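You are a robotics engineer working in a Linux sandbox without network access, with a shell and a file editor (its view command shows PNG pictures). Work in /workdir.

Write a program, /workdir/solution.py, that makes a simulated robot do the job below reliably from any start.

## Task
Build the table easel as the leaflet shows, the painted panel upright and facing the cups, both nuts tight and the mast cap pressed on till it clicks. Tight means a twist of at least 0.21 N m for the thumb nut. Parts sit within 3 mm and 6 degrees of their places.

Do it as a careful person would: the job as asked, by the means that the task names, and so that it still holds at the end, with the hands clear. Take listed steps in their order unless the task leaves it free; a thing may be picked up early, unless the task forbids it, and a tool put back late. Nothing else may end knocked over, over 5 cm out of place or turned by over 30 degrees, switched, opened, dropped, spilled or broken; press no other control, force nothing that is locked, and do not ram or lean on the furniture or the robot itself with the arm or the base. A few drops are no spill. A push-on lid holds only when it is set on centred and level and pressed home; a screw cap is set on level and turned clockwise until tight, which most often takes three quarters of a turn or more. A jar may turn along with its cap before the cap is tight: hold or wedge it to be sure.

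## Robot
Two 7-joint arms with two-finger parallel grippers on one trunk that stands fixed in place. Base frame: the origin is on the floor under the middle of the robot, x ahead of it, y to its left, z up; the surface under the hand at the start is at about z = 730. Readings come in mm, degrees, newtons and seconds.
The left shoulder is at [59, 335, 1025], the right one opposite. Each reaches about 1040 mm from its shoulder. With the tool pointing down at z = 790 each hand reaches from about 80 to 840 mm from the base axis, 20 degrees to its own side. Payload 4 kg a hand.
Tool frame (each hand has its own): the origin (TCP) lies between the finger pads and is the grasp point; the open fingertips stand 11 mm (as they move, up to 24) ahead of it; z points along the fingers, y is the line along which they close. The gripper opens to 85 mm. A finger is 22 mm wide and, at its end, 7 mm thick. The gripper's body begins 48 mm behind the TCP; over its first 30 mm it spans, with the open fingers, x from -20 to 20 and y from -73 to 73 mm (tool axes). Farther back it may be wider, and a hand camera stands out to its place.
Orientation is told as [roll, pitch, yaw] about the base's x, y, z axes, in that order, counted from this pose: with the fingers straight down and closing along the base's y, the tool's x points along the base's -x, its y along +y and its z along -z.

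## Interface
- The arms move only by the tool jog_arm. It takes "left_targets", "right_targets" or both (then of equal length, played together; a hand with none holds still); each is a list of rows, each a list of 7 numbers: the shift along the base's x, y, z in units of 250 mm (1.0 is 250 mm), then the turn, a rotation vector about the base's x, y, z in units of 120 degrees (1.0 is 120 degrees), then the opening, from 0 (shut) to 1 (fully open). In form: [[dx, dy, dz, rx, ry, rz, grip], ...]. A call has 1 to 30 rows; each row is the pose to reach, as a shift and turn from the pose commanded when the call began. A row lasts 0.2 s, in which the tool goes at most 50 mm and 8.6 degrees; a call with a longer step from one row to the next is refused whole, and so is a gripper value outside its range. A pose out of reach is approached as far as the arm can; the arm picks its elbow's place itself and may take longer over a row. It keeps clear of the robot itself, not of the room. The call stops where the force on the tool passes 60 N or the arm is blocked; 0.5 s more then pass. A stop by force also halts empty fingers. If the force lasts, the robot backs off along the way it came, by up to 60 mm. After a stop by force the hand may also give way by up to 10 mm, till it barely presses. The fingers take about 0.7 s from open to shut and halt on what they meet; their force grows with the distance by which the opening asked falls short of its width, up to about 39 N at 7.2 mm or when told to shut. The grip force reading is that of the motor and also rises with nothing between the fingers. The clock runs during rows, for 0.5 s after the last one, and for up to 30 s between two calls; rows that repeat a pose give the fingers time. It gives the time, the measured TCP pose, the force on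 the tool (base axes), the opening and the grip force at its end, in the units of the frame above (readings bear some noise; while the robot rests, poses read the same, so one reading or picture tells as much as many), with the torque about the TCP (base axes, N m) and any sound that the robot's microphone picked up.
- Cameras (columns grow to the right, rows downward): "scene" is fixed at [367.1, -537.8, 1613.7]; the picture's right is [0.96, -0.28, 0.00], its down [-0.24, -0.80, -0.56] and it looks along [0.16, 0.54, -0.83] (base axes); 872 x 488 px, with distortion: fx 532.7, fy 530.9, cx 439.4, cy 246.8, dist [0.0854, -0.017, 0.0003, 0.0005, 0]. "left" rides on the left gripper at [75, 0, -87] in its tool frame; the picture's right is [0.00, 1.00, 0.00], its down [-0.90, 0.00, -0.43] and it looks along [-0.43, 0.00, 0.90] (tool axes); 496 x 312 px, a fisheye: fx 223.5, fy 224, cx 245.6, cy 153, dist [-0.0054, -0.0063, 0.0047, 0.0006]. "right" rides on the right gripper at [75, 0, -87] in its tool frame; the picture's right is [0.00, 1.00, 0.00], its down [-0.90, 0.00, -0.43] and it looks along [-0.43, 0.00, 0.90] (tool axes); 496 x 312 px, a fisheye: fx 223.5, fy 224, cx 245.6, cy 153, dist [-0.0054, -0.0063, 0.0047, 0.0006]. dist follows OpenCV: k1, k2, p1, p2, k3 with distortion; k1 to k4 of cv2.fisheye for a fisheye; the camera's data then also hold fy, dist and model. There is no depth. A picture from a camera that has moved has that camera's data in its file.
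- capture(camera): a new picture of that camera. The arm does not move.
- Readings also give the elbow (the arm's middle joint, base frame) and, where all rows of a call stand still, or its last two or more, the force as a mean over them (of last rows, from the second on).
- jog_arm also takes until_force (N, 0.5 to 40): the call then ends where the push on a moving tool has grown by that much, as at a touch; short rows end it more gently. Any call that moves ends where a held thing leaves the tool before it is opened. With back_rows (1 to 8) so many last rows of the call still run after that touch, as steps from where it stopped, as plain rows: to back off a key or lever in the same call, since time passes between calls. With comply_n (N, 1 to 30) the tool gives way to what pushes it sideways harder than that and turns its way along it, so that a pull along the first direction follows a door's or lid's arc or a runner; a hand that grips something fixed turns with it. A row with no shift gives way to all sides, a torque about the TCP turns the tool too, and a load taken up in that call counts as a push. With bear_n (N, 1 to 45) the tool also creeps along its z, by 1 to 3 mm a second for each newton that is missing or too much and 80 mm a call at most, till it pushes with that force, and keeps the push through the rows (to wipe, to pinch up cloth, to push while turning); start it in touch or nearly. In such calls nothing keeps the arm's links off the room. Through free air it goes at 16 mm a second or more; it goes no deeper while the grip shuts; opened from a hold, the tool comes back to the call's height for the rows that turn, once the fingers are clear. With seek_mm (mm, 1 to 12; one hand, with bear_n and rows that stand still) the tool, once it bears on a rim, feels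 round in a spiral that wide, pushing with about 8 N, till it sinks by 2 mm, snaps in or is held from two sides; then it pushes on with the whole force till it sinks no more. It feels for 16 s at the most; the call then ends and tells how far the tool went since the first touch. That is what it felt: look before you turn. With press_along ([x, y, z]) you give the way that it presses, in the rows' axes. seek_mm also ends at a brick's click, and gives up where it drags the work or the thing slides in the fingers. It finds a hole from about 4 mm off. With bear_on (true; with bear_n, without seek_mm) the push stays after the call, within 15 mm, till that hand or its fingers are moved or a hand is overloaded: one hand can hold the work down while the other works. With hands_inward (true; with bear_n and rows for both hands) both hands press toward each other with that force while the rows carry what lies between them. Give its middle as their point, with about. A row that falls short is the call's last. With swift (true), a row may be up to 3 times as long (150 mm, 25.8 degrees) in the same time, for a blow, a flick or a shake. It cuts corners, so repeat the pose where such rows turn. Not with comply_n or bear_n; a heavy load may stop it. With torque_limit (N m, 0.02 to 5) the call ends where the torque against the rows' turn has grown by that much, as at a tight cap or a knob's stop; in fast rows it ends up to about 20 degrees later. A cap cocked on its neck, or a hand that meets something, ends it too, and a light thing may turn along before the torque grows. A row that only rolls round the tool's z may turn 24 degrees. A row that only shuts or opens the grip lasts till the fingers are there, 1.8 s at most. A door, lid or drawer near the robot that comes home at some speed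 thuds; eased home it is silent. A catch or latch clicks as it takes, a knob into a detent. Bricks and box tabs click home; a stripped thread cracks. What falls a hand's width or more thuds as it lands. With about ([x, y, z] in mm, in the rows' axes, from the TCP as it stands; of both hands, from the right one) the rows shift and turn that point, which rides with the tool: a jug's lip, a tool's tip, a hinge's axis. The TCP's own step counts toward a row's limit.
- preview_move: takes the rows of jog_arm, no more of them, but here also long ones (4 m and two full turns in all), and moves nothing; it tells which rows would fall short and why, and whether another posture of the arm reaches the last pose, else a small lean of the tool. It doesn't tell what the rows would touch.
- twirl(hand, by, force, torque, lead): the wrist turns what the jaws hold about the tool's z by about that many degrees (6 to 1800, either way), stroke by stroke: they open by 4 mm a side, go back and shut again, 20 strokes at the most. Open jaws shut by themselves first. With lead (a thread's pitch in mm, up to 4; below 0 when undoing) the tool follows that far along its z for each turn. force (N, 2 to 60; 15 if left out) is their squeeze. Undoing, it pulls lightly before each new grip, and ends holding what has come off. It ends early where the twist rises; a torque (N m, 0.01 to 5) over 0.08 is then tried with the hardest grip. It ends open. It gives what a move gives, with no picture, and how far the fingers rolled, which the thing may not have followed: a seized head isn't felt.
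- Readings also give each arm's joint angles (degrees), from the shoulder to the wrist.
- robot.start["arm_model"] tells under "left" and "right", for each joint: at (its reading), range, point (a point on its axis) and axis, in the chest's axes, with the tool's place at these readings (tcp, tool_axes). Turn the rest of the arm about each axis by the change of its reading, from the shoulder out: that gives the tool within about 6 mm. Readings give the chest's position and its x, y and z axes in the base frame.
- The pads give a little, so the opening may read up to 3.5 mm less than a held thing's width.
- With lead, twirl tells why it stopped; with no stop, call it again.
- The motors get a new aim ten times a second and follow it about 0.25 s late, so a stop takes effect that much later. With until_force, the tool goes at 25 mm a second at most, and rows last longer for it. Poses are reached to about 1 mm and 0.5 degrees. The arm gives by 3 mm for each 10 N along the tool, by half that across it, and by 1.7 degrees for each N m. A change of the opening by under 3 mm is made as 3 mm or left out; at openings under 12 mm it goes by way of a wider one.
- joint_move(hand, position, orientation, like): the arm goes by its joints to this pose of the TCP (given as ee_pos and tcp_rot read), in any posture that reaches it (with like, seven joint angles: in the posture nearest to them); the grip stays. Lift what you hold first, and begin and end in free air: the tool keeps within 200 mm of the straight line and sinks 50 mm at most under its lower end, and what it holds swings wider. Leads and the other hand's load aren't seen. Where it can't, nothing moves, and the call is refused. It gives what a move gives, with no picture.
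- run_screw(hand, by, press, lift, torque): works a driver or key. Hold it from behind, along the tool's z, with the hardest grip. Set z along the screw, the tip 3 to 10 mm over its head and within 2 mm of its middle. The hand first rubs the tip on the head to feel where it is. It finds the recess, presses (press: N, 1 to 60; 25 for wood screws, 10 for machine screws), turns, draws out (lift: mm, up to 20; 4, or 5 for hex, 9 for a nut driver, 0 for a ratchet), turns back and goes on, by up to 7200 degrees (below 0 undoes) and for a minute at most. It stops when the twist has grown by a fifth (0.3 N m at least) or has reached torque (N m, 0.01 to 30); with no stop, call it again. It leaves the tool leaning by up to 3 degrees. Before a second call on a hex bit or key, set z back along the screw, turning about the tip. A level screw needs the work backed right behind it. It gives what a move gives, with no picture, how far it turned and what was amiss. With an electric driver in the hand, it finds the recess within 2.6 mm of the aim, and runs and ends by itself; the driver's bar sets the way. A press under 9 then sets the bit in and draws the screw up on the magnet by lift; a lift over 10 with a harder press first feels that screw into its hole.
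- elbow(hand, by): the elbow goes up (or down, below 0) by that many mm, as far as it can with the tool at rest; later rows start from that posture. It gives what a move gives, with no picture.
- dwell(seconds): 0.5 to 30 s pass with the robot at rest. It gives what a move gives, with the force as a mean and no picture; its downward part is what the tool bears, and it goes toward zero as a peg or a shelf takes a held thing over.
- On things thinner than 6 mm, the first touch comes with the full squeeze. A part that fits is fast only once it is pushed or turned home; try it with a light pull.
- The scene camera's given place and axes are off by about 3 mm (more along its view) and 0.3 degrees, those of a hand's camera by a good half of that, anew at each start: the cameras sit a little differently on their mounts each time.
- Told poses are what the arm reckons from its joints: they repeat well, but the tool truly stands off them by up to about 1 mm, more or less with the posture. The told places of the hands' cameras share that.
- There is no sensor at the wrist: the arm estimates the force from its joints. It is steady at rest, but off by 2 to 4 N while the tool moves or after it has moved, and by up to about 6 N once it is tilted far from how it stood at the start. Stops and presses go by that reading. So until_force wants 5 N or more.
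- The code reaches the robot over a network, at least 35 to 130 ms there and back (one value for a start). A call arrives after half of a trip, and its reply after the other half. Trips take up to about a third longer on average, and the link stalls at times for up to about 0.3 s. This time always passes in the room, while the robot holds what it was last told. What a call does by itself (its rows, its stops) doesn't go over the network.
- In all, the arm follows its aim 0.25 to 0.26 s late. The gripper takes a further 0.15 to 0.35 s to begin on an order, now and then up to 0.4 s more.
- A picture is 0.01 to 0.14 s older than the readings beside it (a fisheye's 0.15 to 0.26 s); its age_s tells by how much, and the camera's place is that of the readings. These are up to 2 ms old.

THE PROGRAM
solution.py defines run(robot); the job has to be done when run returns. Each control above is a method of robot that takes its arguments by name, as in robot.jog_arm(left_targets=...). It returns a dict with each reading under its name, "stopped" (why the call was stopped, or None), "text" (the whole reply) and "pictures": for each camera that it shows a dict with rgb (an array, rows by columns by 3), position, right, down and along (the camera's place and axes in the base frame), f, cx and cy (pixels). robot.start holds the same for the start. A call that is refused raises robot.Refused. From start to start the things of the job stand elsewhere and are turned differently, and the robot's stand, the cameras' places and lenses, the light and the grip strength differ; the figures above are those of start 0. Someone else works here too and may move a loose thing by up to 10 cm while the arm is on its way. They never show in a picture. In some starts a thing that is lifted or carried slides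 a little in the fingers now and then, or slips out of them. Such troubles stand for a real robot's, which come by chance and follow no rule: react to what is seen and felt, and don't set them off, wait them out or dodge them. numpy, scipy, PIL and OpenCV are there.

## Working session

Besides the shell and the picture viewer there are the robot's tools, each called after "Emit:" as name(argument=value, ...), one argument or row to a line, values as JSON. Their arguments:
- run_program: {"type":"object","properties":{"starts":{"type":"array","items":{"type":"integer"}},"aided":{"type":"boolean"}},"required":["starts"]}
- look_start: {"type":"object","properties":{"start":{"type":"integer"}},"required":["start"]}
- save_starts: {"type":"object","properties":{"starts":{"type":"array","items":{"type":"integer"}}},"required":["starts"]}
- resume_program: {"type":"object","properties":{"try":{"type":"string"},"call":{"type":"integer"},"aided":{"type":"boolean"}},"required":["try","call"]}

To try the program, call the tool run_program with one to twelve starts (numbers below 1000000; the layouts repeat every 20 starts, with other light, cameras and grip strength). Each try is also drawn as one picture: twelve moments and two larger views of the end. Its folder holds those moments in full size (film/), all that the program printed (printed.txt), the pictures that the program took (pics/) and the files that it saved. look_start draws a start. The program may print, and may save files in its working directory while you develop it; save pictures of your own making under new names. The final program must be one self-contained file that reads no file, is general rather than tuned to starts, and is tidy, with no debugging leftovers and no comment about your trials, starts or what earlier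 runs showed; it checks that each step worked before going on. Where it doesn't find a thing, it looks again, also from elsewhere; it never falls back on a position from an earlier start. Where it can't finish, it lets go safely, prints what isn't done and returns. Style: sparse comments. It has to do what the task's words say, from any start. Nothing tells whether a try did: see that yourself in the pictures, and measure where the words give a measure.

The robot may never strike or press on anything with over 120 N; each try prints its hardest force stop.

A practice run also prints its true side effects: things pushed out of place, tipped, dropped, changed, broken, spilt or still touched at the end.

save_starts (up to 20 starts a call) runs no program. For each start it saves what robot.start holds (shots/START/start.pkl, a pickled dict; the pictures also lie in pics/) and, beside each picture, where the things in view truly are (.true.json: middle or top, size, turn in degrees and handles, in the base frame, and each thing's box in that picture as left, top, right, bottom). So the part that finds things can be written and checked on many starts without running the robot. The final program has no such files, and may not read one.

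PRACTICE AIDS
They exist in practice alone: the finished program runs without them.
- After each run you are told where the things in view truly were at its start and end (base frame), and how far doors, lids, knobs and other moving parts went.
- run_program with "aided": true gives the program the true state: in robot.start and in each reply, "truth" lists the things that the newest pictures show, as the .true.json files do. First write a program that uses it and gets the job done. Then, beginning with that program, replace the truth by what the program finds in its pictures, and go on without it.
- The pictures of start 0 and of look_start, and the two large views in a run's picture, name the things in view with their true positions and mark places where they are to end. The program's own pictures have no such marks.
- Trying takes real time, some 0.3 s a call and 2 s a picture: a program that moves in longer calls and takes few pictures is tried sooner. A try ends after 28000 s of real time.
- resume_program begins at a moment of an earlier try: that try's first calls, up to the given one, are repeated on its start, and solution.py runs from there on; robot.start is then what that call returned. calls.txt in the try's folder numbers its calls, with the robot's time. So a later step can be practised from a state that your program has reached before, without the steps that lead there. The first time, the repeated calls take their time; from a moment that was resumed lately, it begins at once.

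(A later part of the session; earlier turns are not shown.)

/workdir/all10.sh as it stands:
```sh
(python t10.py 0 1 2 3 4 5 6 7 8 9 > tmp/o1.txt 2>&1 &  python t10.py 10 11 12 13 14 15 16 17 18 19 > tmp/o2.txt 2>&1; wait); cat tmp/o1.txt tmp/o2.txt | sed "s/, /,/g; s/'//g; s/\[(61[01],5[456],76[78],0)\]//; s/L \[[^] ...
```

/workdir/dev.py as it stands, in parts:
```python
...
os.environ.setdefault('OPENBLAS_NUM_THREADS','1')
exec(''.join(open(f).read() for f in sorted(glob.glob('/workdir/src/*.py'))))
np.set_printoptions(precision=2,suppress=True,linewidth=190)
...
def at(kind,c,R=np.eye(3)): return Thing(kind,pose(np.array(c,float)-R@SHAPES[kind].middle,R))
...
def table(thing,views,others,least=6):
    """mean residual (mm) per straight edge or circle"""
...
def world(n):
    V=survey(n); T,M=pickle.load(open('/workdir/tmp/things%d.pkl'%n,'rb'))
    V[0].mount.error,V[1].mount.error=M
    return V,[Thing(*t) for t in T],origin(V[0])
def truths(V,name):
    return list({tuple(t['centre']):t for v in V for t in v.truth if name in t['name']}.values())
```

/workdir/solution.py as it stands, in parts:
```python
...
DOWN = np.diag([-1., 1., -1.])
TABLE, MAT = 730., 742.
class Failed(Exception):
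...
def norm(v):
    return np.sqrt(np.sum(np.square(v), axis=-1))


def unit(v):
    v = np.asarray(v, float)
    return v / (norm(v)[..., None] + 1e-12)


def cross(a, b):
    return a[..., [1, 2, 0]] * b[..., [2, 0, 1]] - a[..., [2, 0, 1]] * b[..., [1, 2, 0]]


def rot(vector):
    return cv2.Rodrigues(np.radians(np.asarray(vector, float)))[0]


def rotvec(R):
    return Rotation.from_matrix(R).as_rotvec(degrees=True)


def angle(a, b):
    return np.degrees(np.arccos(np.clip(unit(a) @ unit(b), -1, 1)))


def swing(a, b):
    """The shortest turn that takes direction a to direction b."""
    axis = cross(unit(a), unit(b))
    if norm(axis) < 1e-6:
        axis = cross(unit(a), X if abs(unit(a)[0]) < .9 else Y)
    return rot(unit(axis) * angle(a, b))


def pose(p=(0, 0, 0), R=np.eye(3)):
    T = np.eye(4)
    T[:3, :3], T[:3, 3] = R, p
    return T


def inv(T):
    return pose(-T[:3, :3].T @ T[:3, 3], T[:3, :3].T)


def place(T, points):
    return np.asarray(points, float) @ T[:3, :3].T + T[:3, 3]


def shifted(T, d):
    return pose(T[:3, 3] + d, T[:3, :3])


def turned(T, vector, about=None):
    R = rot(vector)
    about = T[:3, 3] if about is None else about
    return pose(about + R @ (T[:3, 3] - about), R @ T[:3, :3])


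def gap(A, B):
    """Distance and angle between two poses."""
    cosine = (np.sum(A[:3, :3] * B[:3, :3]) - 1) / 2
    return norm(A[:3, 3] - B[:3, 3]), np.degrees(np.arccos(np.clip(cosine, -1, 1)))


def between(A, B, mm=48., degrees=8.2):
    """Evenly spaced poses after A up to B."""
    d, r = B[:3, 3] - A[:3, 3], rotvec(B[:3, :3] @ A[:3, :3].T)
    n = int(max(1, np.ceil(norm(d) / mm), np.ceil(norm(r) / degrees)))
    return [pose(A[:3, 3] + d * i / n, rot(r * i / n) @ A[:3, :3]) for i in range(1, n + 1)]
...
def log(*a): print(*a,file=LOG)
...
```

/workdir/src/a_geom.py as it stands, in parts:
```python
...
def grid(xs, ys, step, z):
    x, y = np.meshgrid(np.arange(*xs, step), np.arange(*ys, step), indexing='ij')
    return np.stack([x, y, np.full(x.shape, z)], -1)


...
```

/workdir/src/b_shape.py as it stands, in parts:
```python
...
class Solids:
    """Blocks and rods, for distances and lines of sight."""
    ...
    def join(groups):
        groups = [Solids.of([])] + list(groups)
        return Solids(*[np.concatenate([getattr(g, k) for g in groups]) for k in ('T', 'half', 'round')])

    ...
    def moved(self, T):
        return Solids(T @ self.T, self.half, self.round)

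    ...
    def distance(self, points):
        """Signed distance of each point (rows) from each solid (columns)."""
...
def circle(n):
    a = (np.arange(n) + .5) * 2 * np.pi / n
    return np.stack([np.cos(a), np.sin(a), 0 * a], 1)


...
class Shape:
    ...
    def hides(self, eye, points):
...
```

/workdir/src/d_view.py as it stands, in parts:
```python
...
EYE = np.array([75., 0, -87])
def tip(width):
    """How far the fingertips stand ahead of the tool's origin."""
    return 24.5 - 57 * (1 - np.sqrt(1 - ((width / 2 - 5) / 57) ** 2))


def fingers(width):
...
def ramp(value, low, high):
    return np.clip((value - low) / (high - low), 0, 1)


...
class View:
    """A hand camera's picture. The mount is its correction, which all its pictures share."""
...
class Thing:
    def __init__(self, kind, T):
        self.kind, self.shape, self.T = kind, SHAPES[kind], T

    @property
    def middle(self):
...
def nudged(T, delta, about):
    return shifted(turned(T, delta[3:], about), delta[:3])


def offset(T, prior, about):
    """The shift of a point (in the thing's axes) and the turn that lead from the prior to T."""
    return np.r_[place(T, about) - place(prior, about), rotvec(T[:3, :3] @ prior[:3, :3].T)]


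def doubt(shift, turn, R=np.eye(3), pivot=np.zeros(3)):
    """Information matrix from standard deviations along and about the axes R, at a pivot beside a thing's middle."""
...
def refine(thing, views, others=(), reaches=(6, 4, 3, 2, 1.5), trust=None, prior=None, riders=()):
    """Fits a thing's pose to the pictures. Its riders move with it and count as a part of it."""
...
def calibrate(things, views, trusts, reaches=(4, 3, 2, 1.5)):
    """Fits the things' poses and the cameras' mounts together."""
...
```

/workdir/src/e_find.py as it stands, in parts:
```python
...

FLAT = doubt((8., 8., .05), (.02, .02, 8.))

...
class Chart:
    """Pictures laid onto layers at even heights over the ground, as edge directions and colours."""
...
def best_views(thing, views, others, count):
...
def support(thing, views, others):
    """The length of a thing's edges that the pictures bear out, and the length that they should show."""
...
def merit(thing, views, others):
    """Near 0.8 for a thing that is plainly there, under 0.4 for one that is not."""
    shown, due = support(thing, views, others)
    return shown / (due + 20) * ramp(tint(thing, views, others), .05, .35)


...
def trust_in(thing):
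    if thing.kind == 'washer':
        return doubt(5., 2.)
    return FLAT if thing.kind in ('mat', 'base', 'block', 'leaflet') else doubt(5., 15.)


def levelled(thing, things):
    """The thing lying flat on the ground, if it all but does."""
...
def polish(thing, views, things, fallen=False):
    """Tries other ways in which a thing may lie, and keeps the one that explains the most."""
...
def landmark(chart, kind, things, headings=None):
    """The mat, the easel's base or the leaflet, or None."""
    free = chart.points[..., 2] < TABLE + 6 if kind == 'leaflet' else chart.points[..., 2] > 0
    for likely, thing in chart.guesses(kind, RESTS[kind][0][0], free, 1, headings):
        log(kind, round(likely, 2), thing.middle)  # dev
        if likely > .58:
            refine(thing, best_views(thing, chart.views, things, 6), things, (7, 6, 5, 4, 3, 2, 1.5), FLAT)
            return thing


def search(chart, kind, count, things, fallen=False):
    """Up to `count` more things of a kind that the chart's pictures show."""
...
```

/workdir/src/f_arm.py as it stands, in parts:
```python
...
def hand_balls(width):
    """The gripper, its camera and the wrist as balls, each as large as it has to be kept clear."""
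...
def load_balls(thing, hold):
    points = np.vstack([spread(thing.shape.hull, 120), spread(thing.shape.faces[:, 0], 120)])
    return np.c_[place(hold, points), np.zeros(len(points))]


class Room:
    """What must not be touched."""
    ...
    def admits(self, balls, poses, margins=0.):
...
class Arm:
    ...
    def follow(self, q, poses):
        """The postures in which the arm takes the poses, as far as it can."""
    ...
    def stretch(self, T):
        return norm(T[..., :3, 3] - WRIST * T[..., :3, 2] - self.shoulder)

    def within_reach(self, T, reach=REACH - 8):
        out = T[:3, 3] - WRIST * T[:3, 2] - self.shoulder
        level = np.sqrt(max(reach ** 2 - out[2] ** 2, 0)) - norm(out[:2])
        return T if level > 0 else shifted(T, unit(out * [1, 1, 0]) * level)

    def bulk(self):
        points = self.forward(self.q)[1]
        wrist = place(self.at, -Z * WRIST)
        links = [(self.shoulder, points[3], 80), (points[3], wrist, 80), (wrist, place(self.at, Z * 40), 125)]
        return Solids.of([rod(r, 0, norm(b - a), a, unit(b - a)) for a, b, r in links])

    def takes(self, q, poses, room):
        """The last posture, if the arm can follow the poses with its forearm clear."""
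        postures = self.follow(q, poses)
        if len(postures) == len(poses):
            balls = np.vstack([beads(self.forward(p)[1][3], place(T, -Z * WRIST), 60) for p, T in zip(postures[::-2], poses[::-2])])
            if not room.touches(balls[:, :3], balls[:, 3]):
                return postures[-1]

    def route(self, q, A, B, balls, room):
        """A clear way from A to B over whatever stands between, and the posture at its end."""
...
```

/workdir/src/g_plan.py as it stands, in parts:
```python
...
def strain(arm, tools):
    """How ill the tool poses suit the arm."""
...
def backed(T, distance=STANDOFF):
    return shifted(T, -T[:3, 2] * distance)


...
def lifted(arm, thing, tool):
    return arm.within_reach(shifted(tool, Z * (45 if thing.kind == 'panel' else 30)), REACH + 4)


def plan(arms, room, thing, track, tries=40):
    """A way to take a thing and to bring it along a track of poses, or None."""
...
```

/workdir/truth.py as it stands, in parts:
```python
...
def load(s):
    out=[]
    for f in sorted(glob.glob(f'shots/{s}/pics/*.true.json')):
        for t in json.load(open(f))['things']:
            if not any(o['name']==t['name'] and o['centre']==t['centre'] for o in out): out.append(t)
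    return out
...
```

```bash
cd /workdir && cat > src/h_rig.py <<'E'


# ---------------------------------------------------------------- moving and looking

class Astray(Exception):
    """A thing is not where it was believed to be."""


class Rig:
    """The robot and what it knows of the table."""

    def __init__(self, robot):
        self.robot = robot
        self.arms = [Arm(robot.start, name) for name in ('left', 'right')]
        self.things, self.fitted, self.views = [], {}, []
        self.mat = self.base = None
        self.heard = ''
        self.reply = robot.start  # dev

    def read(self, reply):
        for arm in self.arms:
            arm.read(reply)
            if arm.thing:
                arm.thing.T = arm.at @ arm.hold
        self.heard += str(reply.get('heard') or '')
        self.reply = reply  # dev
        if reply.get('heard'): log('   heard', reply['heard'])  # dev

    def jog(self, paths, touching=False, **options):
        """Plays each arm's poses. Returns why the robot stopped, if it did."""
        count = max(map(len, paths.values())) + 1
        paths = {arm: list(path) + [path[-1]] * (count - len(path)) for arm, path in paths.items()}
        size = 20 if any(gap(arm.aim, T)[1] > 80 for arm, path in paths.items() for T in path) else 30
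        for first in range(0, count, size):
            pieces = {arm: path[first:first + size] for arm, path in paths.items()}
            targets = {f'{arm.name}_targets': rows_for(arm, piece) for arm, piece in pieces.items()}
            reply = self.robot.jog_arm(**targets, **options)
            self.read(reply)
            stopped = reply['stopped'] or ('out of reach' if 'out of reach' in reply['text'] else '')
            if stopped and 'as was asked' not in stopped: log('   STOP', stopped[:150], [l for l in reply['text'].split('\n') if 'reach' in l])  # dev
            for arm, piece in pieces.items():
                if not stopped:
                    arm.aim = piece[-1]
                elif "row's line" in stopped:
                    line = [T for pair in zip([arm.aim] + piece, piece) for T in between(*pair, .2, 1.)]
                    arm.aim = min(line, key=lambda T: np.hypot(*gap(T, arm.at)))
                else:
                    arm.aim = arm.at
                if 'left the tool' in stopped and arm.thing:
                    raise Astray
            if stopped:
                return stopped
        if not touching:
            for arm in paths:
                # The joints stick a little, so the commanded pose is learnt from many readings.
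                miss = offset(arm.at, arm.aim, np.zeros(3))
                if norm(miss[:3]) > 1.2 or norm(miss[3:]) > .6: log('   miss', miss)  # dev
                arm.aim = nudged(arm.aim, miss * (.2 if norm(miss[:3]) < 1.5 and norm(miss[3:]) < .8 else 1), arm.aim[:3, 3])
        return ''

    def move(self, arm, goal, touching=False):
        if self.jog({arm: between(arm.aim, goal)}, touching):
            raise Failed(f'the {arm.name} arm was held up')

    def feel(self, arm, goal, force=7., step=4.):
        """A straight move that ends at a touch. Tells whether it met something."""
        return bool(self.jog({arm: between(arm.aim, goal, step)}, True, until_force=force))

    def jaws(self, arm, width):
        arm.grip = width
        self.jog({arm: [arm.aim]}, True)

    def room(self, arm, *without):
        return Room([t for t in self.things if t is not arm.thing and t not in without], [a.bulk() for a in self.arms if a is not arm])

    def balls(self, arm):
        if arm.thing:
            return np.vstack([hand_balls(round(arm.opening)), load_balls(arm.thing, arm.hold)])
        return hand_balls(round(max(arm.opening, arm.grip)))

    def travel(self, arm, goal, room=None):
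        """Takes the hand to a pose, around what is in the way. Tells whether there was a way."""
        room = room or self.room(arm)
        path = arm.route(arm.q, arm.aim, goal, self.balls(arm), room)[0]
        if path is None:
            middle = pose([430, 200 * arm.side, 1080], DOWN)
            path, q = arm.route(arm.q, arm.aim, middle, self.balls(arm), room)
            rest = path and arm.route(q, middle, goal, self.balls(arm), room)[0]
            if not rest:
                return False
            path += rest
        if self.jog({arm: path}):
            raise Failed(f'the {arm.name} arm was held up')
        return True

    def park(self, arm):
        goal = pose([370, 500 * arm.side, 1080], DOWN)
        if gap(arm.aim, goal)[0] > 20 and not self.travel(arm, goal):
            for rise in (40, 80):
                if self.travel(arm, arm.within_reach(shifted(backed(arm.aim, rise), Z * rise))) and self.travel(arm, goal):
                    break

    def use(self, arm):
        self.park(self.arms[arm is self.arms[0]])

    def look(self, arm):
        reply = self.robot.capture(camera=arm.name)
        self.read(reply)
        view = View(reply['pictures'][arm.name], arm.at, arm.opening, arm.mount)
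        view.number = self.shots = getattr(self, 'shots', -1) + 1  # dev
        view.truth = reply.get('truth')  # dev
        self.views.append(view)
        return view

    def vantage(self, target, distance, unlike=(), arms=None):
        """Takes a picture of a point from a clear spot, unlike the given views. None if there is no such spot."""
        leans = [np.zeros(3)] + [n * a for a in (20, 40, 55) for n in circle(10)]
        turns = [rot(lean) @ rot(Z * yaw) @ DOWN for lean in leans for yaw in range(0, 360, 30)]
        sight = rot(Y * -12) @ Z
        tools = np.array([pose(target - R @ (EYE + sight * distance), R) for R in turns])
        eyes = target - tools[:, :3, :3] @ sight * distance
        alike = sum(20 * ramp(unit(eyes - target) @ unit(v.T[:3, 3] - target), .75, .97) for v in unlike)
        others = [t for t in self.things if not t.shape.solids.distance(place(inv(t.T), [target])).min() < 8]
        spots = []
        for arm in arms or self.arms:
            away = np.array([np.dot(gap(arm.aim, T), (.01, .04)) for T in tools])
            spots += [(cost, arm, T, eye) for cost, T, eye in zip(strain(arm, tools) + away + alike, tools, eyes) if cost < np.inf]
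        tries = 12
        for _, arm, tool, eye in sorted(spots, key=lambda s: s[0]):
            points = target + np.vstack([circle(6) * 15, Z * 5])
            if not any(t.shape.hides(place(inv(t.T), eye), place(inv(t.T), points)).sum() > 1 for t in others if t.kind != 'mat'):
                if Room([t for t in self.things if t is not arm.thing]).admits(self.balls(arm), [tool], 25):
                    self.use(arm)
                    if self.travel(arm, tool):
                        return self.look(arm)
                    tries -= 1
                    if not tries:
                        break

    # ------------------------------------------------------------ taking stock

    def find_mat(self):
        self.views = [View(self.robot.start['pictures'][a.name], a.at, a.opening, a.mount) for a in self.arms]
        for x in (400, 500, None):
            self.mat = landmark(Chart(self.views, (150, 950), (-650, 750), [], 5.), 'mat', [], np.arange(-8, 9, 2.))
            if self.mat:
                self.things.append(self.mat)
                return
            if x:
                self.jog({a: between(a.aim, pose([x, 230 * a.side, 1120], DOWN)) for a in self.arms})
                for arm in self.arms:
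                    self.look(arm)
        raise Failed('the mat was not found')

    def chart(self, views, cell=3., back=330):
        x, y = self.mat.middle[:2]
        return Chart(views, (x - 270, x + back), (y - 550, y + 570), self.things, cell)

    def tune(self):
        calibrate(self.things, self.views, [FLAT if t.kind in LANDMARKS else doubt(3., .5) for t in self.things], (5, 3, 2, 1.5))

    def survey(self):
        self.find_mat()
        for arm in self.arms:
            arm.mount.patch = place(self.mat.T, grid((-160, 160), (-425, 425), 14, 0.).reshape(-1, 3))
        for x, height, pitch, y in [(-100, 255, 15, y) for y in (0, 160, 320)] + [(0, 270, -5, y) for y in (320, 160, 0)]:
            R = rot(Y * pitch) @ DOWN
            tools = [pose(place(self.mat.T, [x, y + first, height]) - R @ EYE, R) for first in (75, -405)]
            self.jog({arm: between(arm.aim, arm.within_reach(T)) for arm, T in zip(self.arms, tools)})
            for arm in self.arms:
                self.look(arm)
        self.tune()
        self.base = landmark(self.chart(self.views, 5.), 'base', self.things, np.arange(-45, 46, 3.))
        if not self.base:
            raise Failed('the base was not found')
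        self.things.append(self.base)
        chart = self.chart(self.views, 4., 450)
        self.things += filter(None, [landmark(chart, 'leaflet', self.things, np.arange(-40, 41, 2.))])
        self.things += search(chart, 'panel', 1, self.things)
        self.tune()
        self.take_stock(self.views)
        self.things += search(self.chart(self.views), 'block', 1, self.things)
        self.tune()
        for fallen in (False, True):
            for spots in ([(200, -300), (200, 0), (200, 300)], [(-80, -460), (-200, 0), (-80, 480)]):
                if self.missing():
                    for x, y in spots:
                        self.vantage(place(self.mat.T, [x, y, 0]), 250, self.views[-6:] if fallen else ())
                    self.take_stock(self.views, fallen)
        for thing in list(self.things):
            self.things += fixtures(thing, self.mat)

    def missing(self):
        counts = {kind: n - sum(t.kind == kind for t in self.things) for kind, n in KIT.items()}
        return {kind: n for kind, n in counts.items() if n > 0}

    def take_stock(self, views, fallen=False):
        chart = self.chart(views)
        for kind, count in self.missing().items():
            self.things += search(chart, kind, count, self.things, fallen)

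    def inspect(self, thing, count):
        """Fits a thing's pose to new close pictures from several sides."""
        views = []
        for _ in range(count):
            views += filter(None, [self.vantage(thing.middle, 130 + thing.shape.radius, views)])
            if views and merit(thing, views[-1:], self.things) < .2:
                raise Astray
        thing.views = views + best_views(thing, thing.views, self.things, 2)
        polish(thing, thing.views, self.things, thing.fallen)
        self.note('inspect', views, [thing])  # dev

    def recover(self, thing):
        """Finds a thing again that has been moved or has fallen."""
        self.things.remove(thing)
        last = thing.middle * [1, 1, 0] + Z * MAT
        everywhere = [place(self.mat.T, [x, y, 0]) for x, y in ((-120, 300), (150, 350), (150, 0), (150, -350), (-120, -300), (-150, 0))]
        views = []
        for spots in ([last, last], [last], sorted(everywhere, key=lambda p: norm(p - last))[:3], everywhere):
            for spot in spots:
                views += filter(None, [self.vantage(spot, 260, views[-2:])])
            near = Chart(views, last[0] + np.array([-220, 220]), last[1] + np.array([-220, 220]), self.things)
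            for found in search(near if len(spots) < 3 else self.chart(views), thing.kind, 1, self.things, thing.fallen):
                thing.T, thing.views = found.T, views
                self.things.append(thing)
                self.note('recover', views, [thing])  # dev
                return
        raise Failed(f'the {thing.kind} was lost')

    def note(self, tag, views, things, *more):  # dev
        import pickle  # dev
        said = []  # dev
        for t in things:  # dev
            truth = [q for v in views for q in (getattr(v, 'truth', None) or []) if t.kind in q['name'] and not (t.kind in ('mast', 'panel') and q['name'].endswith(('cap', 'clamp')))]  # dev
            near = min(truth, key=lambda q: norm(t.middle - q['centre'])) if truth else None  # dev
            said.append('%s m%.2f' % (t.kind, merit(t, views[-1:], self.things)) + (' e%s t%d/%d' % ((t.middle - near['centre']).round(1), round(angle(t.T[:3, 2], Z)), near['tilt']) if near else ''))  # dev
        log('%.0f' % self.reply['t'], tag, '#%s' % [getattr(v, 'number', -1) for v in views], *said, *more)  # dev
        with open('notes.pkl', 'ab') as f:  # dev
            for v in views: pickle.dump(dict(tag=tag, n=getattr(v, 'number', -1), png=cv2.imencode('.png', v.rgb)[1], cam=(v.focal, v.centre, v.bend, v.told, v.mount.error, v.grey), tool=v.tool, width=v.width, truth=getattr(v, 'truth', None), things=[(t.kind, t.T, t in things) for t in self.things]), f)  # dev


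def rows_for(arm, poses):
    rows, last = [], np.zeros(3)
    for T in poses:
        turn = rotvec(T[:3, :3] @ arm.aim[:3, :3].T)
        last = min(turn, turn - 360 * unit(turn), key=lambda r: norm(r - last))
        rows.append(np.r_[(T[:3, 3] - arm.aim[:3, 3]) / 250, last / 120, arm.grip / 85].tolist())
    return rows


def fixtures(thing, mat):
    """The holders in which the kit's small parts and the panel come."""
    floor = thing.T[:3, 3] * [1, 1, 0] + Z * MAT
    if thing.kind == 'washer' and thing.T[2, 3] > MAT + 4:
        return [Thing('bar', pose(floor, mat.T[:3, :3]))]
    if thing.kind == 'peg':
        along = unit(thing.T[:3, 2] * [1, 1, 0])
        return [Thing('cradle', pose(floor + along * 18, swing(X, along)))]
    if thing.kind == 'panel':
        return [Thing('feet', pose(floor, swing(Y, thing.T[:3, 1] * [1, 1, 0])))]
    return []
E
cat > src/i_job.py <<'E'


# ---------------------------------------------------------------- building

# The leaflet's steps: a part, and on which side of the easel it goes.
STEPS = [(kind, side) for kind, sides in (
    ('upright', SIDES), ('peg', SIDES), ('ledge', [0]), ('rail', [0]), ('washer', SIDES), ('nut', SIDES), ('mast', [0]),
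    ('peg', [0]), ('panel', [0]), ('clamp', [0]), ('cap', [0]), ('cup', SIDES)) for side in sides]
SEARCH = [np.zeros(3)] + [n * r for r, k in ((.7, 4), (1.4, 6), (2.2, 9)) for n in circle(k)[np.argsort(np.arange(k) % 3, kind='stable')]]
PITCH, TIGHT = 1.2, .36


class Site:
    """Where a part first meets its place, where it ends, what it must clear on the way and which parts guide it."""

    def __init__(self, entry, final, guides, lead=0.):
        self.entry, self.final, self.guides, self.lead = entry, final, guides, lead
        self.way = unit(final[:3, 3] - entry[:3, 3]) if abs(final[2, 2]) < .5 else -entry[:3, 2]

    def before(self, distance):
        return shifted(self.entry, -self.way * distance)

    @property
    def track(self):
        return [self.before(self.lead + 28), self.entry, self.final]


class Builder(Rig):
    def site(self, kind, side):
        def on(thing, at, depth, R=LEVEL, guides=None, lead=0.):
            final = thing.T @ pose(at, R)
            return Site(final @ pose(Z * depth), final, guides or [thing], lead)

        def across(height):
            a, b = (place(post.T, Z * height) for post in posts)
            return pose((a + b) / 2, swing(Y, (b - a) * [1, 1, 0]))

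        posts = [self.fitted.get(('upright', s)) for s in SIDES]
        post, ledge, rail, mast = (self.fitted.get(key) for key in (('upright', side), ('ledge', 0), ('rail', 0), ('mast', 0)))
        if kind == 'upright':
            return on(self.base, (0, side * POST, 0), 20)
        if kind == 'peg':
            return on(post, (-10, 0, 32), -29.3, LYING) if side else on(rail, (13, 0, 11), -29.3, LYING.T)
        if kind == 'ledge':
            return Site(across(146), self.base.T @ pose(Z * 35.5), posts, 38)
        if kind == 'rail':
            return Site(across(184), across(146), posts)
        if kind in ('washer', 'nut'):
            return Site(*[pose(place(post.T, Z * z)) for z in (184, 171 if kind == 'washer' else 179)], [post])
        if kind == 'mast':
            return on(rail, (0, 0, 22), 21)
        if kind == 'panel':
            return on(ledge, (-21.5, 0, 10), 10, lead=10)
        if kind == 'clamp':
            return on(mast, (0, 0, 28), 28, lead=9)
        if kind == 'cap':
            return on(mast, (0, 0, 56), 9)
        return on(self.base, (-80, side * 36, -5), 5)

    def loose(self, kind):
        return [t for t in self.things if t.kind == kind and t not in self.fitted.values()]

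    # ------------------------------------------------------------ keeping track

    def follow_easel(self, view, guides=()):
        """Brings the easel, and then the parts that are to guide the next one, in line with a picture."""
        built = list(self.fitted.values())
        refine(self.base, [view], self.things, (5, 4, 3, 2), doubt((2., 2., .1), (.01, .01, .6)), riders=built)
        for thing in guides:
            R, step = thing.T[:3, :3], next((k for k, t in self.fitted.items() if t is thing), None)
            if thing.kind == 'upright':
                foot = self.site(*step).final
                trust = doubt((.5, .5, .15), (1., 1., 1.), R, R @ (-Z * 10 - thing.shape.middle))
                refine(thing, [view], self.things, (6, 4, 3, 2, 1.5), trust, foot)
            elif step:
                refine(thing, [view], self.things, (5, 4, 3, 2, 1.5), doubt((1.5, 1.5, .25), (.4, .4, .7)))

    def follow_load(self, arm, view):
        """Measures how the part sits in the fingers."""
        thing, grip = arm.thing, arm.plan.grip
        R = arm.at[:3, :3]
        trust = doubt((1.5, .25, .7), (.4, 4., .6), R, place(arm.at, Z * (tip(grip.width) - 6)) - thing.middle)
        refine(thing, [view], self.things, (7, 5, 4, 3, 2, 1.5), trust)
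        arm.hold = inv(arm.at) @ thing.T

    # ------------------------------------------------------------ taking and letting go

    def take(self, thing, way):
        arm, grip = way.arm, way.grip
        self.use(arm)
        arm.grip = way.gapes[0]
        if not self.travel(arm, backed(thing.T @ way.taken)):
            raise Failed(f'there is no way to the {thing.kind}')
        view = self.look(arm)
        seen = Thing(thing.kind, thing.T)
        others = [t for t in self.things if t is not thing]
        refine(seen, [view], others, (6, 4, 3, 2, 1.5), doubt((2., 2., .4), (.7, .7, 2.) if levelled(thing, others) else 2.))
        was = thing.T  # dev
        shown, due = support(seen, [view], others)
        if due > 40 and merit(seen, [view], others) < .33:
            self.note('not there', [view], [thing])  # dev
            raise Astray
        thing.T = seen.T
        self.note('take', [view], [thing], offset(thing.T, was, thing.shape.middle))  # dev
        tool = thing.T @ way.taken
        self.move(arm, backed(tool, 22))
        if self.feel(arm, tool) and gap(arm.at, tool)[0] > 2.5:
            log('   blocked', gap(arm.at, tool), arm.force)  # dev
            self.move(arm, backed(tool))
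            raise Astray
        self.jaws(arm, grip.width - 4 if thing.kind == 'cup' else 0)
        log('   grip', arm.opening, grip.width, offset(arm.at, tool, np.zeros(3)))  # dev
        if not -4 < arm.opening - grip.width < 2.5:
            self.jaws(arm, way.gapes[0])
            self.move(arm, backed(tool))
            raise Astray
        # The fingers centre a part and square it up, but leave it as it was along the pads.
        miss = offset(inv(tool) @ arm.at, np.eye(4), np.zeros(3)) * [1, 0, 1, 0, 1, 0]
        arm.thing, arm.plan, arm.hold = thing, way, inv(way.given @ pose(miss[:3], rot(miss[3:])))
        self.move(arm, lifted(arm, thing, arm.aim))

    def let_go(self, arm):
        arm.thing.views, arm.thing = [], None
        self.jaws(arm, arm.plan.gapes[1])
        self.move(arm, arm.within_reach(backed(arm.aim), REACH + 4))

    def stages(self, thing):
        """Poses on free spots of the mat in which a part would be easier to take."""
        spots = place(self.mat.T, grid((-120, 121), (-330, 331), 30, 0.).reshape(-1, 3))
        solids = Solids.join(t.shape.bulk.moved(t.T) for t in self.things if t not in (thing, self.mat))
        free = np.minimum(solids.distance(spots + Z * 5).min(1), solids.distance(spots + Z * 100).min(1) - 40)
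        spots, free = spots[free > 25], free[free > 25]
        cost = np.abs(spots[:, 1]) / 4 + np.abs(spots[:, 0] - 480) / 3 - np.minimum(free, 40 + thing.shape.radius) * 3
        chosen = []
        for spot in spots[np.argsort(cost)]:
            if len(chosen) < 3 and all(norm(spot - p) > 80 for p in chosen):
                chosen.append(spot)
        usual, odd, _ = RESTS[thing.kind]
        rests = [usual[0]] if thing.kind != 'clamp' else [rot(Y * 11.5)]
        if thing.T[2, :3] @ rests[0][2] < -.3:
            rests += [rot(X * s * 90) if thing.kind == 'clamp' else rot(Y * s * 90) for s in SIDES]
        for rest, spot, yaw in itertools.product(rests, chosen, (0, 90, 180, 270)):
            if yaw == 0 or thing.kind not in ROUND or rest is not LEVEL:
                R = rot(Z * yaw) @ rest
                T = pose(spot - R @ thing.shape.middle * [1, 1, 0] - Z * (thing.shape.hull @ R[2]).min(), R)
                if solids.distance(place(T, thing.shape.hull)).min() > 6:
                    yield T

    def restage(self, thing, track):
        """Puts a part down elsewhere, or another way up, so that it can be taken for its place."""
        room = Room([t for t in self.things if t is not thing])
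        for final in self.stages(thing):
            upright = final[2, :3] @ RESTS[thing.kind][0][0][2] > .9
            way = plan(self.arms, room, thing, [shifted(final, Z * 35), final], 12)
            if way and (not upright or plan(self.arms, room, Thing(thing.kind, final), track, 12)):
                break
        else:
            raise Failed(f'there is no way to take the {thing.kind}')
        log('restage', thing.kind, describe(way, thing.T, final))  # dev
        arm = way.arm
        self.take(thing, way)
        if not self.travel(arm, shifted(final, Z * 35) @ inv(arm.hold)):
            raise Failed(f'there is no way to carry the {thing.kind}')
        view = self.look(arm)
        self.follow_load(arm, view)
        self.note('stage', [view], [thing])  # dev
        self.move(arm, shifted(final, Z * 8) @ inv(arm.hold))
        self.feel(arm, shifted(final, -Z * .5) @ inv(arm.hold), 6, 2)
        thing.T = final
        self.let_go(arm)
        self.inspect(thing, 1)

    # ------------------------------------------------------------ putting together

    def aim_at(self, arm, step, distance):
        site = self.site(*step)
        self.move(arm, site.before(distance) @ inv(arm.hold))
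        return self.sight(arm, step)

    def sight(self, arm, step):
        view = self.look(arm)
        old, hold = self.site(*step), arm.hold  # dev
        self.follow_load(arm, view)
        self.follow_easel(view, self.site(*step).guides)
        site = self.site(*step)  # dev
        self.note('sight', [view], [arm.thing] + site.guides, 'hold', offset(arm.hold, hold, np.zeros(3)).round(1), 'site', offset(site.entry, old.entry, np.zeros(3)).round(1))  # dev
        return self.site(*step)

    def insert(self, arm, step):
        """Brings the held part into its place. Where it catches, it is lifted and tried a little to the side."""
        thing, site = arm.thing, self.site(*step)
        if not self.travel(arm, site.track[0] @ inv(arm.hold)):
            raise Failed(f'there is no way to carry the {thing.kind}')
        site = self.sight(arm, step)
        site = self.aim_at(arm, step, site.lead + 6)
        if site.lead:
            self.move(arm, site.before(site.lead + 4) @ inv(arm.hold))
            self.feel(arm, site.before(4) @ inv(arm.hold))
            site = self.sight(arm, step)
        for attempt, aside in enumerate(SEARCH):
            aside = swing(Z, site.way) @ aside
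            start, inside, nearly, home = (shifted(T, aside + site.way * d) @ inv(arm.hold) for T, d in (
                (site.entry, -3), (site.entry, 3), (site.final, -2), (site.final, 1)))
            self.move(arm, start)
            path = between(start, inside, 1.5) + between(inside, nearly, 5) + between(nearly, home, 1.5)
            stopped = self.jog({arm: path}, True, until_force=7)
            left = site.way @ (site.final[:3, 3] - thing.T[:3, 3])
            log('   try', attempt, bool(stopped), 'left %.1f' % left, 'off', (thing.T[:3, 3] - site.entry[:3, 3] - site.way * (site.way @ (thing.T[:3, 3] - site.entry[:3, 3]))).round(1), arm.force, arm.moment)  # dev
            if left < 2.5:
                return
            self.move(arm, start, True)
            if attempt % 4 == 3:
                site = self.sight(arm, step)
        raise Failed(f'the {thing.kind} does not go in')

    def fit(self, step):
        kind = step[0]
        for attempt in range(7):
            things = self.loose(kind)
            if not things:
                raise Failed(f'no {kind} was found')
            site = self.site(*step)
            things.sort(key=lambda t: norm(t.middle - site.final[:3, 3]) - 100 * (t.T[:3, 2] @ site.final[:3, 2]))
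            thing = things[0]
            try:
                if not thing.checked:
                    if not levelled(thing, self.things) and kind != 'panel' or kind in ('nut', 'cap', 'cup'):
                        self.inspect(thing, 1 if thing.T[2, 2] > .98 else 2)
                    thing.checked = True
                room = Room([t for t in self.things if t is not thing])
                way = plan(self.arms, room, thing, site.track)
                if not way:
                    self.restage(thing, site.track)
                    continue
                log('plan', step, describe(way, thing.T, site.final))  # dev
                self.take(thing, way)
                self.insert(way.arm, step)
                self.finish(way.arm, step)
                return
            except Astray:
                for arm in self.arms:
                    if arm.thing:
                        arm.thing, thing.fallen = None, True
                self.recover(thing)
                thing.checked = False
        raise Failed(f'the {kind} could not be put in place')

    def finish(self, arm, step):
        thing, kind = arm.thing, step[0]
        if kind == 'nut':
            self.turn(arm, thing, 90)
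        self.let_go(arm)
        thing.T = self.site(*step).final
        if kind == 'washer':
            thing.T = shifted(thing.T, -Z * 3)
        self.fitted[step] = thing
        view = self.look(arm)
        self.follow_easel(view, [thing])
        self.note('done', [view], [thing])  # dev
        if kind == 'nut':
            self.tighten(thing)

    # ------------------------------------------------------------ the nuts

    def stroke(self, arm, q, tool, nut, degrees, row=None):
        """The poses of a turn about the nut's axis, as far as the arm can follow them, and the last posture."""
        upright = angle(tool[:3, 2], -Z) < 1
        row = row or (23. if upright else 8.)
        axis, about = (-tool[:3, 2], tool[:3, 3]) if upright else (Z, nut.middle)
        n = int(np.ceil(abs(degrees) / row))
        poses = [shifted(turned(tool, axis * a, about), Z * PITCH * a / 360) for a in np.arange(1, n + 1) * -degrees / n]
        room, balls = self.room(arm, nut), hand_balls(38)
        postures = arm.follow(q, list(itertools.takewhile(lambda T: arm.stretch(T) < REACH + 2 and room.admits(balls, [T]), poses)))
        return poses[:len(postures)], postures[-1] if postures else q

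    def turn(self, arm, nut, degrees, torque=.25, row=None):
        """Turns the held nut clockwise. Tells how far it went and whether it stopped at the torque."""
        poses = self.stroke(arm, arm.q, arm.aim, nut, degrees, row)[0]
        if not poses:
            return 0., False
        steps = [arm.aim] + poses
        before = arm.moment  # dev
        stopped = self.jog({arm: poses}, True, torque_limit=torque)
        k = min(range(len(steps)), key=lambda i: gap(steps[i], arm.at)[1])
        went = k * gap(*steps[:2])[1]
        log('   turn %.0f of %.0f' % (went, len(poses) * gap(*steps[:2])[1]), bool(stopped), before, arm.moment, arm.force, arm.at[:3, 3], arm.opening)  # dev
        return went, bool(stopped)

    def wrench(self, nut):
        """The arm, its first pose and the length of the longest strokes with which it can turn a nut."""
        for lean, sweep in ((0, 300), (0, 200), (7, 160), (7, 120), (14, 120), (14, 90), (21, 90), (21, 60), (28, 60)):
            for arm in sorted(self.arms, key=lambda a: norm(a.shoulder - nut.middle)):
                inward = unit((arm.shoulder - nut.middle) * [1, 1, 0])
                if arm.stretch(pose(nut.middle + Z * 20, rot(cross(Z, inward) * lean) @ DOWN)) > REACH:
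                    continue
                for yaw in range(0, 360, 20) if lean == 0 else (0, 180):
                    R = rot(cross(Z, inward) * lean) @ swing(-X, inward) @ rot(Z * yaw) @ DOWN
                    tool = turned(pose(place(nut.T, Z * 8.5) - R[:, 2] * (tip(27) - 4), R), Z * sweep / 2, nut.middle)
                    room = self.room(arm, nut)
                    q = arm.route(arm.q, arm.aim, backed(tool, 25), hand_balls(38), room)[1]
                    q = None if q is None else arm.takes(q, [tool], room)
                    if q is not None and len(self.stroke(arm, q, tool, nut, sweep)[0]) * (8 if lean else 23) >= sweep:
                        log('   wrench', arm.name, lean, sweep, yaw)  # dev
                        return arm, tool, sweep
        raise Failed('a nut is out of reach')

    def tighten(self, nut):
        self.use(min(self.arms, key=lambda a: norm(a.shoulder - nut.middle)))
        arm, first, sweep = self.wrench(nut)
        self.use(arm)
        arm.grip, total, snug = 38, 0., 0
        self.travel(arm, backed(first, 25))
        self.feel(arm, first)
        while total < 3600:
            self.jaws(arm, 0)
            went, stopped = self.turn(arm, nut, 50, TIGHT, 2.5) if snug else self.turn(arm, nut, sweep)
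            total += went
            nut.T, first = (shifted(T, -Z * PITCH * went / 360) for T in (nut.T, first))
            self.jaws(arm, 38)
            snug += stopped
            if snug > 2:
                break
            if not snug or went > 20:
                back = self.stroke(arm, arm.q, arm.aim, nut, -went)[0]
                self.jog({arm: [shifted(T, Z * (first[2, 3] - T[2, 3])) for T in back]})
                self.move(arm, first) if gap(arm.aim, first)[0] > 1 or gap(arm.aim, first)[1] > 1 else None
        self.move(arm, arm.within_reach(backed(arm.aim), REACH + 4))
        view = self.look(arm)
        self.note('tight', [view], [nut], total)  # dev

    def build(self):
        self.survey()
        for thing in self.things:
            thing.views = self.views
        self.note('survey', self.views[2:], [])  # dev
        self.views = []
        for step in STEPS:
            self.fit(step)
            self.views = []


def describe(way, start, final):  # dev
    def one(T): return '(z%s x%s s%.0f)' % (T[:3, 2].round(1), T[:3, 0].round(1), way.arm.stretch(T))  # dev
    return ' '.join([way.arm.name, 'w%g' % way.grip.width, str(way.grip.spot), 'c%.1f' % way.grip.cost, one(start @ way.taken), one(final @ way.given), str(way.gapes)])  # dev
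# dev
# dev
def run(robot):
    builder = Builder(robot)
    try:
        builder.build()
    except Failed as reason:
        print('Not finished:', reason)
        log('FAILED', reason)  # dev
E
python - <<'E'
s=open('/workdir/src/d_view.py').read()
s=s.replace("        self.kind, self.shape, self.T = kind, SHAPES[kind], T\n","        self.kind, self.shape, self.T = kind, SHAPES[kind], T\n        self.views, self.checked, self.fallen = [], False, False\n")
open('/workdir/src/d_view.py','w').write(s)
s=open('/workdir/src/e_find.py').read()
s=s.replace("FLAT = doubt","LANDMARKS = ('mat', 'base', 'block', 'leaflet')\nFLAT = doubt").replace("thing.kind in ('mat', 'base', 'block', 'leaflet') else","thing.kind in LANDMARKS else").replace("likely > .58","likely > (.45 if kind == 'leaflet' else .58)")
open('/workdir/src/e_find.py','w').write(s)
E
cat > build.sh <<'E'
#!/bin/bash
# build.sh [final]: joins src/*.py; 'final' strips the lines marked '# dev'
cd /workdir
if [ "$1" = final ]; then cat src/*.py | grep -v '# dev$' | cat -s > tmp/s.py; python - <<'P'
import re
s=''.join(l for f in sorted(__import__('glob').glob('/workdir/src/*.py')) for l in open(f) if not l.rstrip().endswith('# dev'))
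open('/workdir/solution.py','w').write(re.sub(r'\n{4,}','\n\n\n',s))
P
else cat src/*.py > solution.py; fi
python -m py_compile solution.py && wc -l solution.py
E
chmod +x build.sh; ./build.sh
cat > t13.py <<'E'
# offline planner test with perfect knowledge
from dev import *
import dev
class R: pass
for n in map(int,sys.argv[1:]):
    V,T,O=world(n); r=R(); r.start=pickle.load(open('shots/%d/start.pkl'%n,'rb')); b=Builder(r); b.things=T; b.mat=T[0]; b.base=T[1]
    for t in truths(V,'cup'):
        if sum(q.kind=='cup' for q in T)<2 and all(norm(q.middle-t['centre'])>15 for q in T): T.append(at('cup',t['centre']))
    for t in list(T): T+=fixtures(t,b.mat)
    def goto(arm,G,balls=None):
        p,q=arm.route(arm.q,arm.aim,G,hand_balls(40) if balls is None else balls,b.room(arm) if balls is None else Room([]))
        if p is None: print('   no route',arm.name,G[:3,3]); return
        arm.q,arm.aim,arm.at=q,G,G
    def do(way,thing,track):
        a=way.arm; o=b.arms[a is b.arms[0]]; goto(o,pose([370,500*o.side,1080],DOWN)); tk=thing.T@way.taken
        room=Room([t for t in T if t is not thing])
        p,q=a.route(a.q,a.aim,backed(tk),hand_balls(way.gapes[0]),Room(T)); q=a.takes(q,between(backed(tk),tk)+between(tk,lifted(a,thing,tk)),room)
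        p,q=a.route(q,lifted(a,thing,tk),track[0]@way.given,np.vstack([hand_balls(way.grip.width),load_balls(thing,inv(way.given))]),room)
        G=backed(track[-1]@way.given); a.q=a.takes(q,between(p[-1],track[-1]@way.given)+[G],room); a.aim=a.at=G; thing.T=track[-1]
    out=[]
    for step in STEPS:
        t0=time.time(); site=b.site(*step); things=b.loose(step[0])
        things.sort(key=lambda t: norm(t.middle - site.final[:3, 3]) - 100 * (t.T[:3, 2] @ site.final[:3, 2])); thing=things[0]
        room=Room([t for t in T if t is not thing]); way=plan(b.arms,room,thing,site.track); tag=''
        if not way:
            for final in b.stages(thing):
                w=plan(b.arms,room,thing,[shifted(final,Z*35),final],12)
                if w and plan(b.arms,room,Thing(thing.kind,final),site.track,12): do(w,thing,[shifted(final,Z*35),final]); way=plan(b.arms,room,thing,site.track); tag='R'; break
        if way:
            if len(sys.argv)<3: print(step,tag,describe(way,thing.T,site.final),'%.1fs'%(time.time()-t0),np.degrees(way.arm.q).round())
            do(way,thing,site.track)
        else: thing.T=site.final; tag='FAIL'
        b.fitted[step]=thing
        if step[0]=='nut':
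            o=min(b.arms,key=lambda a:-norm(a.shoulder-thing.middle)); goto(o,pose([370,500*o.side,1080],DOWN))
            try: a,f,sw=b.wrench(thing); tag+='/%d,%d'%(round(angle(f[:3,2],-Z)),sw); goto(a,backed(f)); thing.T=shifted(thing.T,-Z*7)
            except Failed: tag+='/NOWRENCH'
        if tag or time.time()-t0>4: out.append('%s%d:%s(%.0fs)'%(*step,tag,time.time()-t0))
    print(n,*out,flush=True)
E
python t10.py 16 17 18 19 | cut -c1-50; python t13.py 1
```

```text
1813 solution.py
16 0 14 s [(611, 55, 767, 0)] L [(782, -37, 730, 2
17 0 15 s [(611, 55, 768, 0)] L [(786, 36, 731, 30
18 0 15 s [(611, 54, 767, 0)] L [(784, 78, 731, 30
19 0 15 s [(611, 55, 768, 0)] L [(769, 92, 731, 29
('upright', -1)  left w20 [  0.   0. 105.] c9.3 (z[-0.  0. -1.] x[-1. -0.  0.] s529) (z[ 1. -0. -0.] x[-0.  0. -1.] s458) (34, 34) 0.5s [ -9.  31. -43.  84.  22.  74. 144.]
   no route right [ 370. -500. 1080.]
('upright', 1)  left w20 [ 0.  0. 80.] c6.3 (z[-0.5  0.  -0.9] x[-0.9 -0.   0.5] s658) (z[ 0.9 -0.  -0.5] x[-0.5  0.  -0.9] s327) (34, 34) 0.0s [ 64.  68.  -2. 110. 115.  91.   3.]
   no route right [ 370. -500. 1080.]
('peg', -1)  right w15.6 [  0.   0. -12.] c14.8 (z[ 0.4  0.  -0.9] x[-0.9 -0.  -0.4] s365) (z[ 0.4  0.  -0.9] x[-0.9  0.  -0.4] s509) (29.6, 29.6) 0.2s [-24.  33. -60.  89.  30.  75. 140.]
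('peg', 1)  right w15.6 [  0.   0. -12.] c14.8 (z[ 0.4  0.  -0.9] x[-0.9 -0.  -0.4] s339) (z[ 0.4  0.  -0.9] x[-0.9  0.  -0.4] s632) (29.6, 29.6) 0.1s [ 16.  41. -35.  95.  56.  45. 100.]
('rail', 0)  left w26 [ 0.  0. 11.] c5.3 (z[-0.  0. -1.] x[ 1.  0. -0.] s485) (z[-0. -0. -1.] x[ 0.  1. -0.] s658) (40, 40) 0.6s [ -50.    7.  -24.   93.    3.   80. -155.]
   no route right [ 370. -500. 1080.]
('washer', -1)  right w22 [0. 0. 2.] c31.6 (z[ 0.1  0.  -1. ] x[-1.  -0.3 -0.1] s370) (z[ 0.1  0.1 -1. ] x[-0.9 -0.5 -0.1] s633) (36, 36) 0.1s [ 40.  54. -26.  64.  46.  59. 104.]
   no route left [ 370.  500. 1080.]
('washer', 1)  left w22 [0. 0. 2.] c31.6 (z[ 0.1 -0.  -1. ] x[-1.   0.3 -0.1] s601) (z[ 0.1 -0.  -1. ] x[-1.   0.3 -0.1] s593) (36, 36) 0.1s [  15.   49.  -34.   46.   25.   90. -128.]
   no route right [ 370. -500. 1080.]
('nut', -1)  right w27.2 [0.  0.  8.5] c13.6 (z[ 0.1  0.  -1. ] x[-1.  -0.3 -0.1] s412) (z[ 0.1  0.1 -1. ] x[-0.9 -0.5 -0.1] s638) (36.2, 41.2) 0.1s [  8.  46. -49.  56.  35.  83. 163.]
('nut', 1)  right w27.2 [0.  0.  8.5] c13.5 (z[ 0.2  0.2 -0.9] x[-0.2  1.   0.2] s348) (z[ 0.6 -0.  -0.8] x[-0.8  0.  -0.6] s625) (36.2, 41.2) 0.0s [ 18.  51. -38.  36.  29.  98. 119.]
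   no route right [ 370. -500. 1080.]
('mast', 0)  left w22 [ 0.  0. 32.] c8.7 (z[-0.5  0.  -0.9] x[ 0.9  0.  -0.5] s587) (z[ 0.9 -0.  -0.5] x[ 0.5 -0.   0.9] s400) (36, 36) 0.8s [ -77.   53. -117.   92.   50.  109.  148.]
('peg', 0)  left w15.6 [  0.   0. -12.] c16.2 (z[-0.1 -0.3 -1. ] x[-1.   0.   0.1] s687) (z[-0.1 -0.5 -0.9] x[-1.   0.1  0.1] s657) (24.6, 29.6) 0.2s [  34.   25.  -23.  120.  102.   53. -135.]
('panel', 0) R left w4 [  0.  36. 138.] c14.7 (z[ 0.1 -0.  -1. ] x[0. 1. 0.] s386) (z[-0.  0. -1.] x[0. 1. 0.] s636) (18, 18) 2.5s [ -82.   45. -108.   93.   43.  101.  157.]
('clamp', 0)  left w52 [-12.   0.   6.] c7.6 (z[ 0.1 -0.  -1. ] x[ 0.4 -0.9  0.1] s556) (z[-0.  -0.3 -1. ] x[ 0.   1.  -0.3] s630) (66, 66) 0.2s [  11.   43.  -33.   53.   22.   89. -127.]
('cap', 0)  left w21 [0. 0. 7.] c18.3 (z[ 0.1 -0.  -1. ] x[-0.9 -0.4 -0.1] s393) (z[ 0.1 -0.  -1. ] x[-1.   0.3 -0.1] s650) (35, 35) 0.3s [   2.   42.  -38.   56.   11.   81. -121.]
('cup', -1)  right w38 [ 0.  0. 18.] c7.1 (z[ 0.2  0.1 -1. ] x[-0.8 -0.5 -0.3] s539) (z[ 0.2  0.1 -1. ] x[-0.8 -0.5 -0.3] s511) (52, 52) 0.8s [   5.    6.   38.   95.   -4.   80. -146.]
('cup', 1)  right w38 [ 0.  0. 18.] c7.1 (z[ 0.3  0.  -1. ] x[-1.   0.  -0.3] s414) (z[ 0.2 -0.1 -1. ] x[-0.9  0.3 -0.3] s598) (52, 52) 3.0s [ 10.  48. -48.  94.  54.  47. 130.]
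1 ledge0:FAIL(1s) nut-1:/0,300(0s) nut1:/14,90(4s) panel0:R(3s)
```

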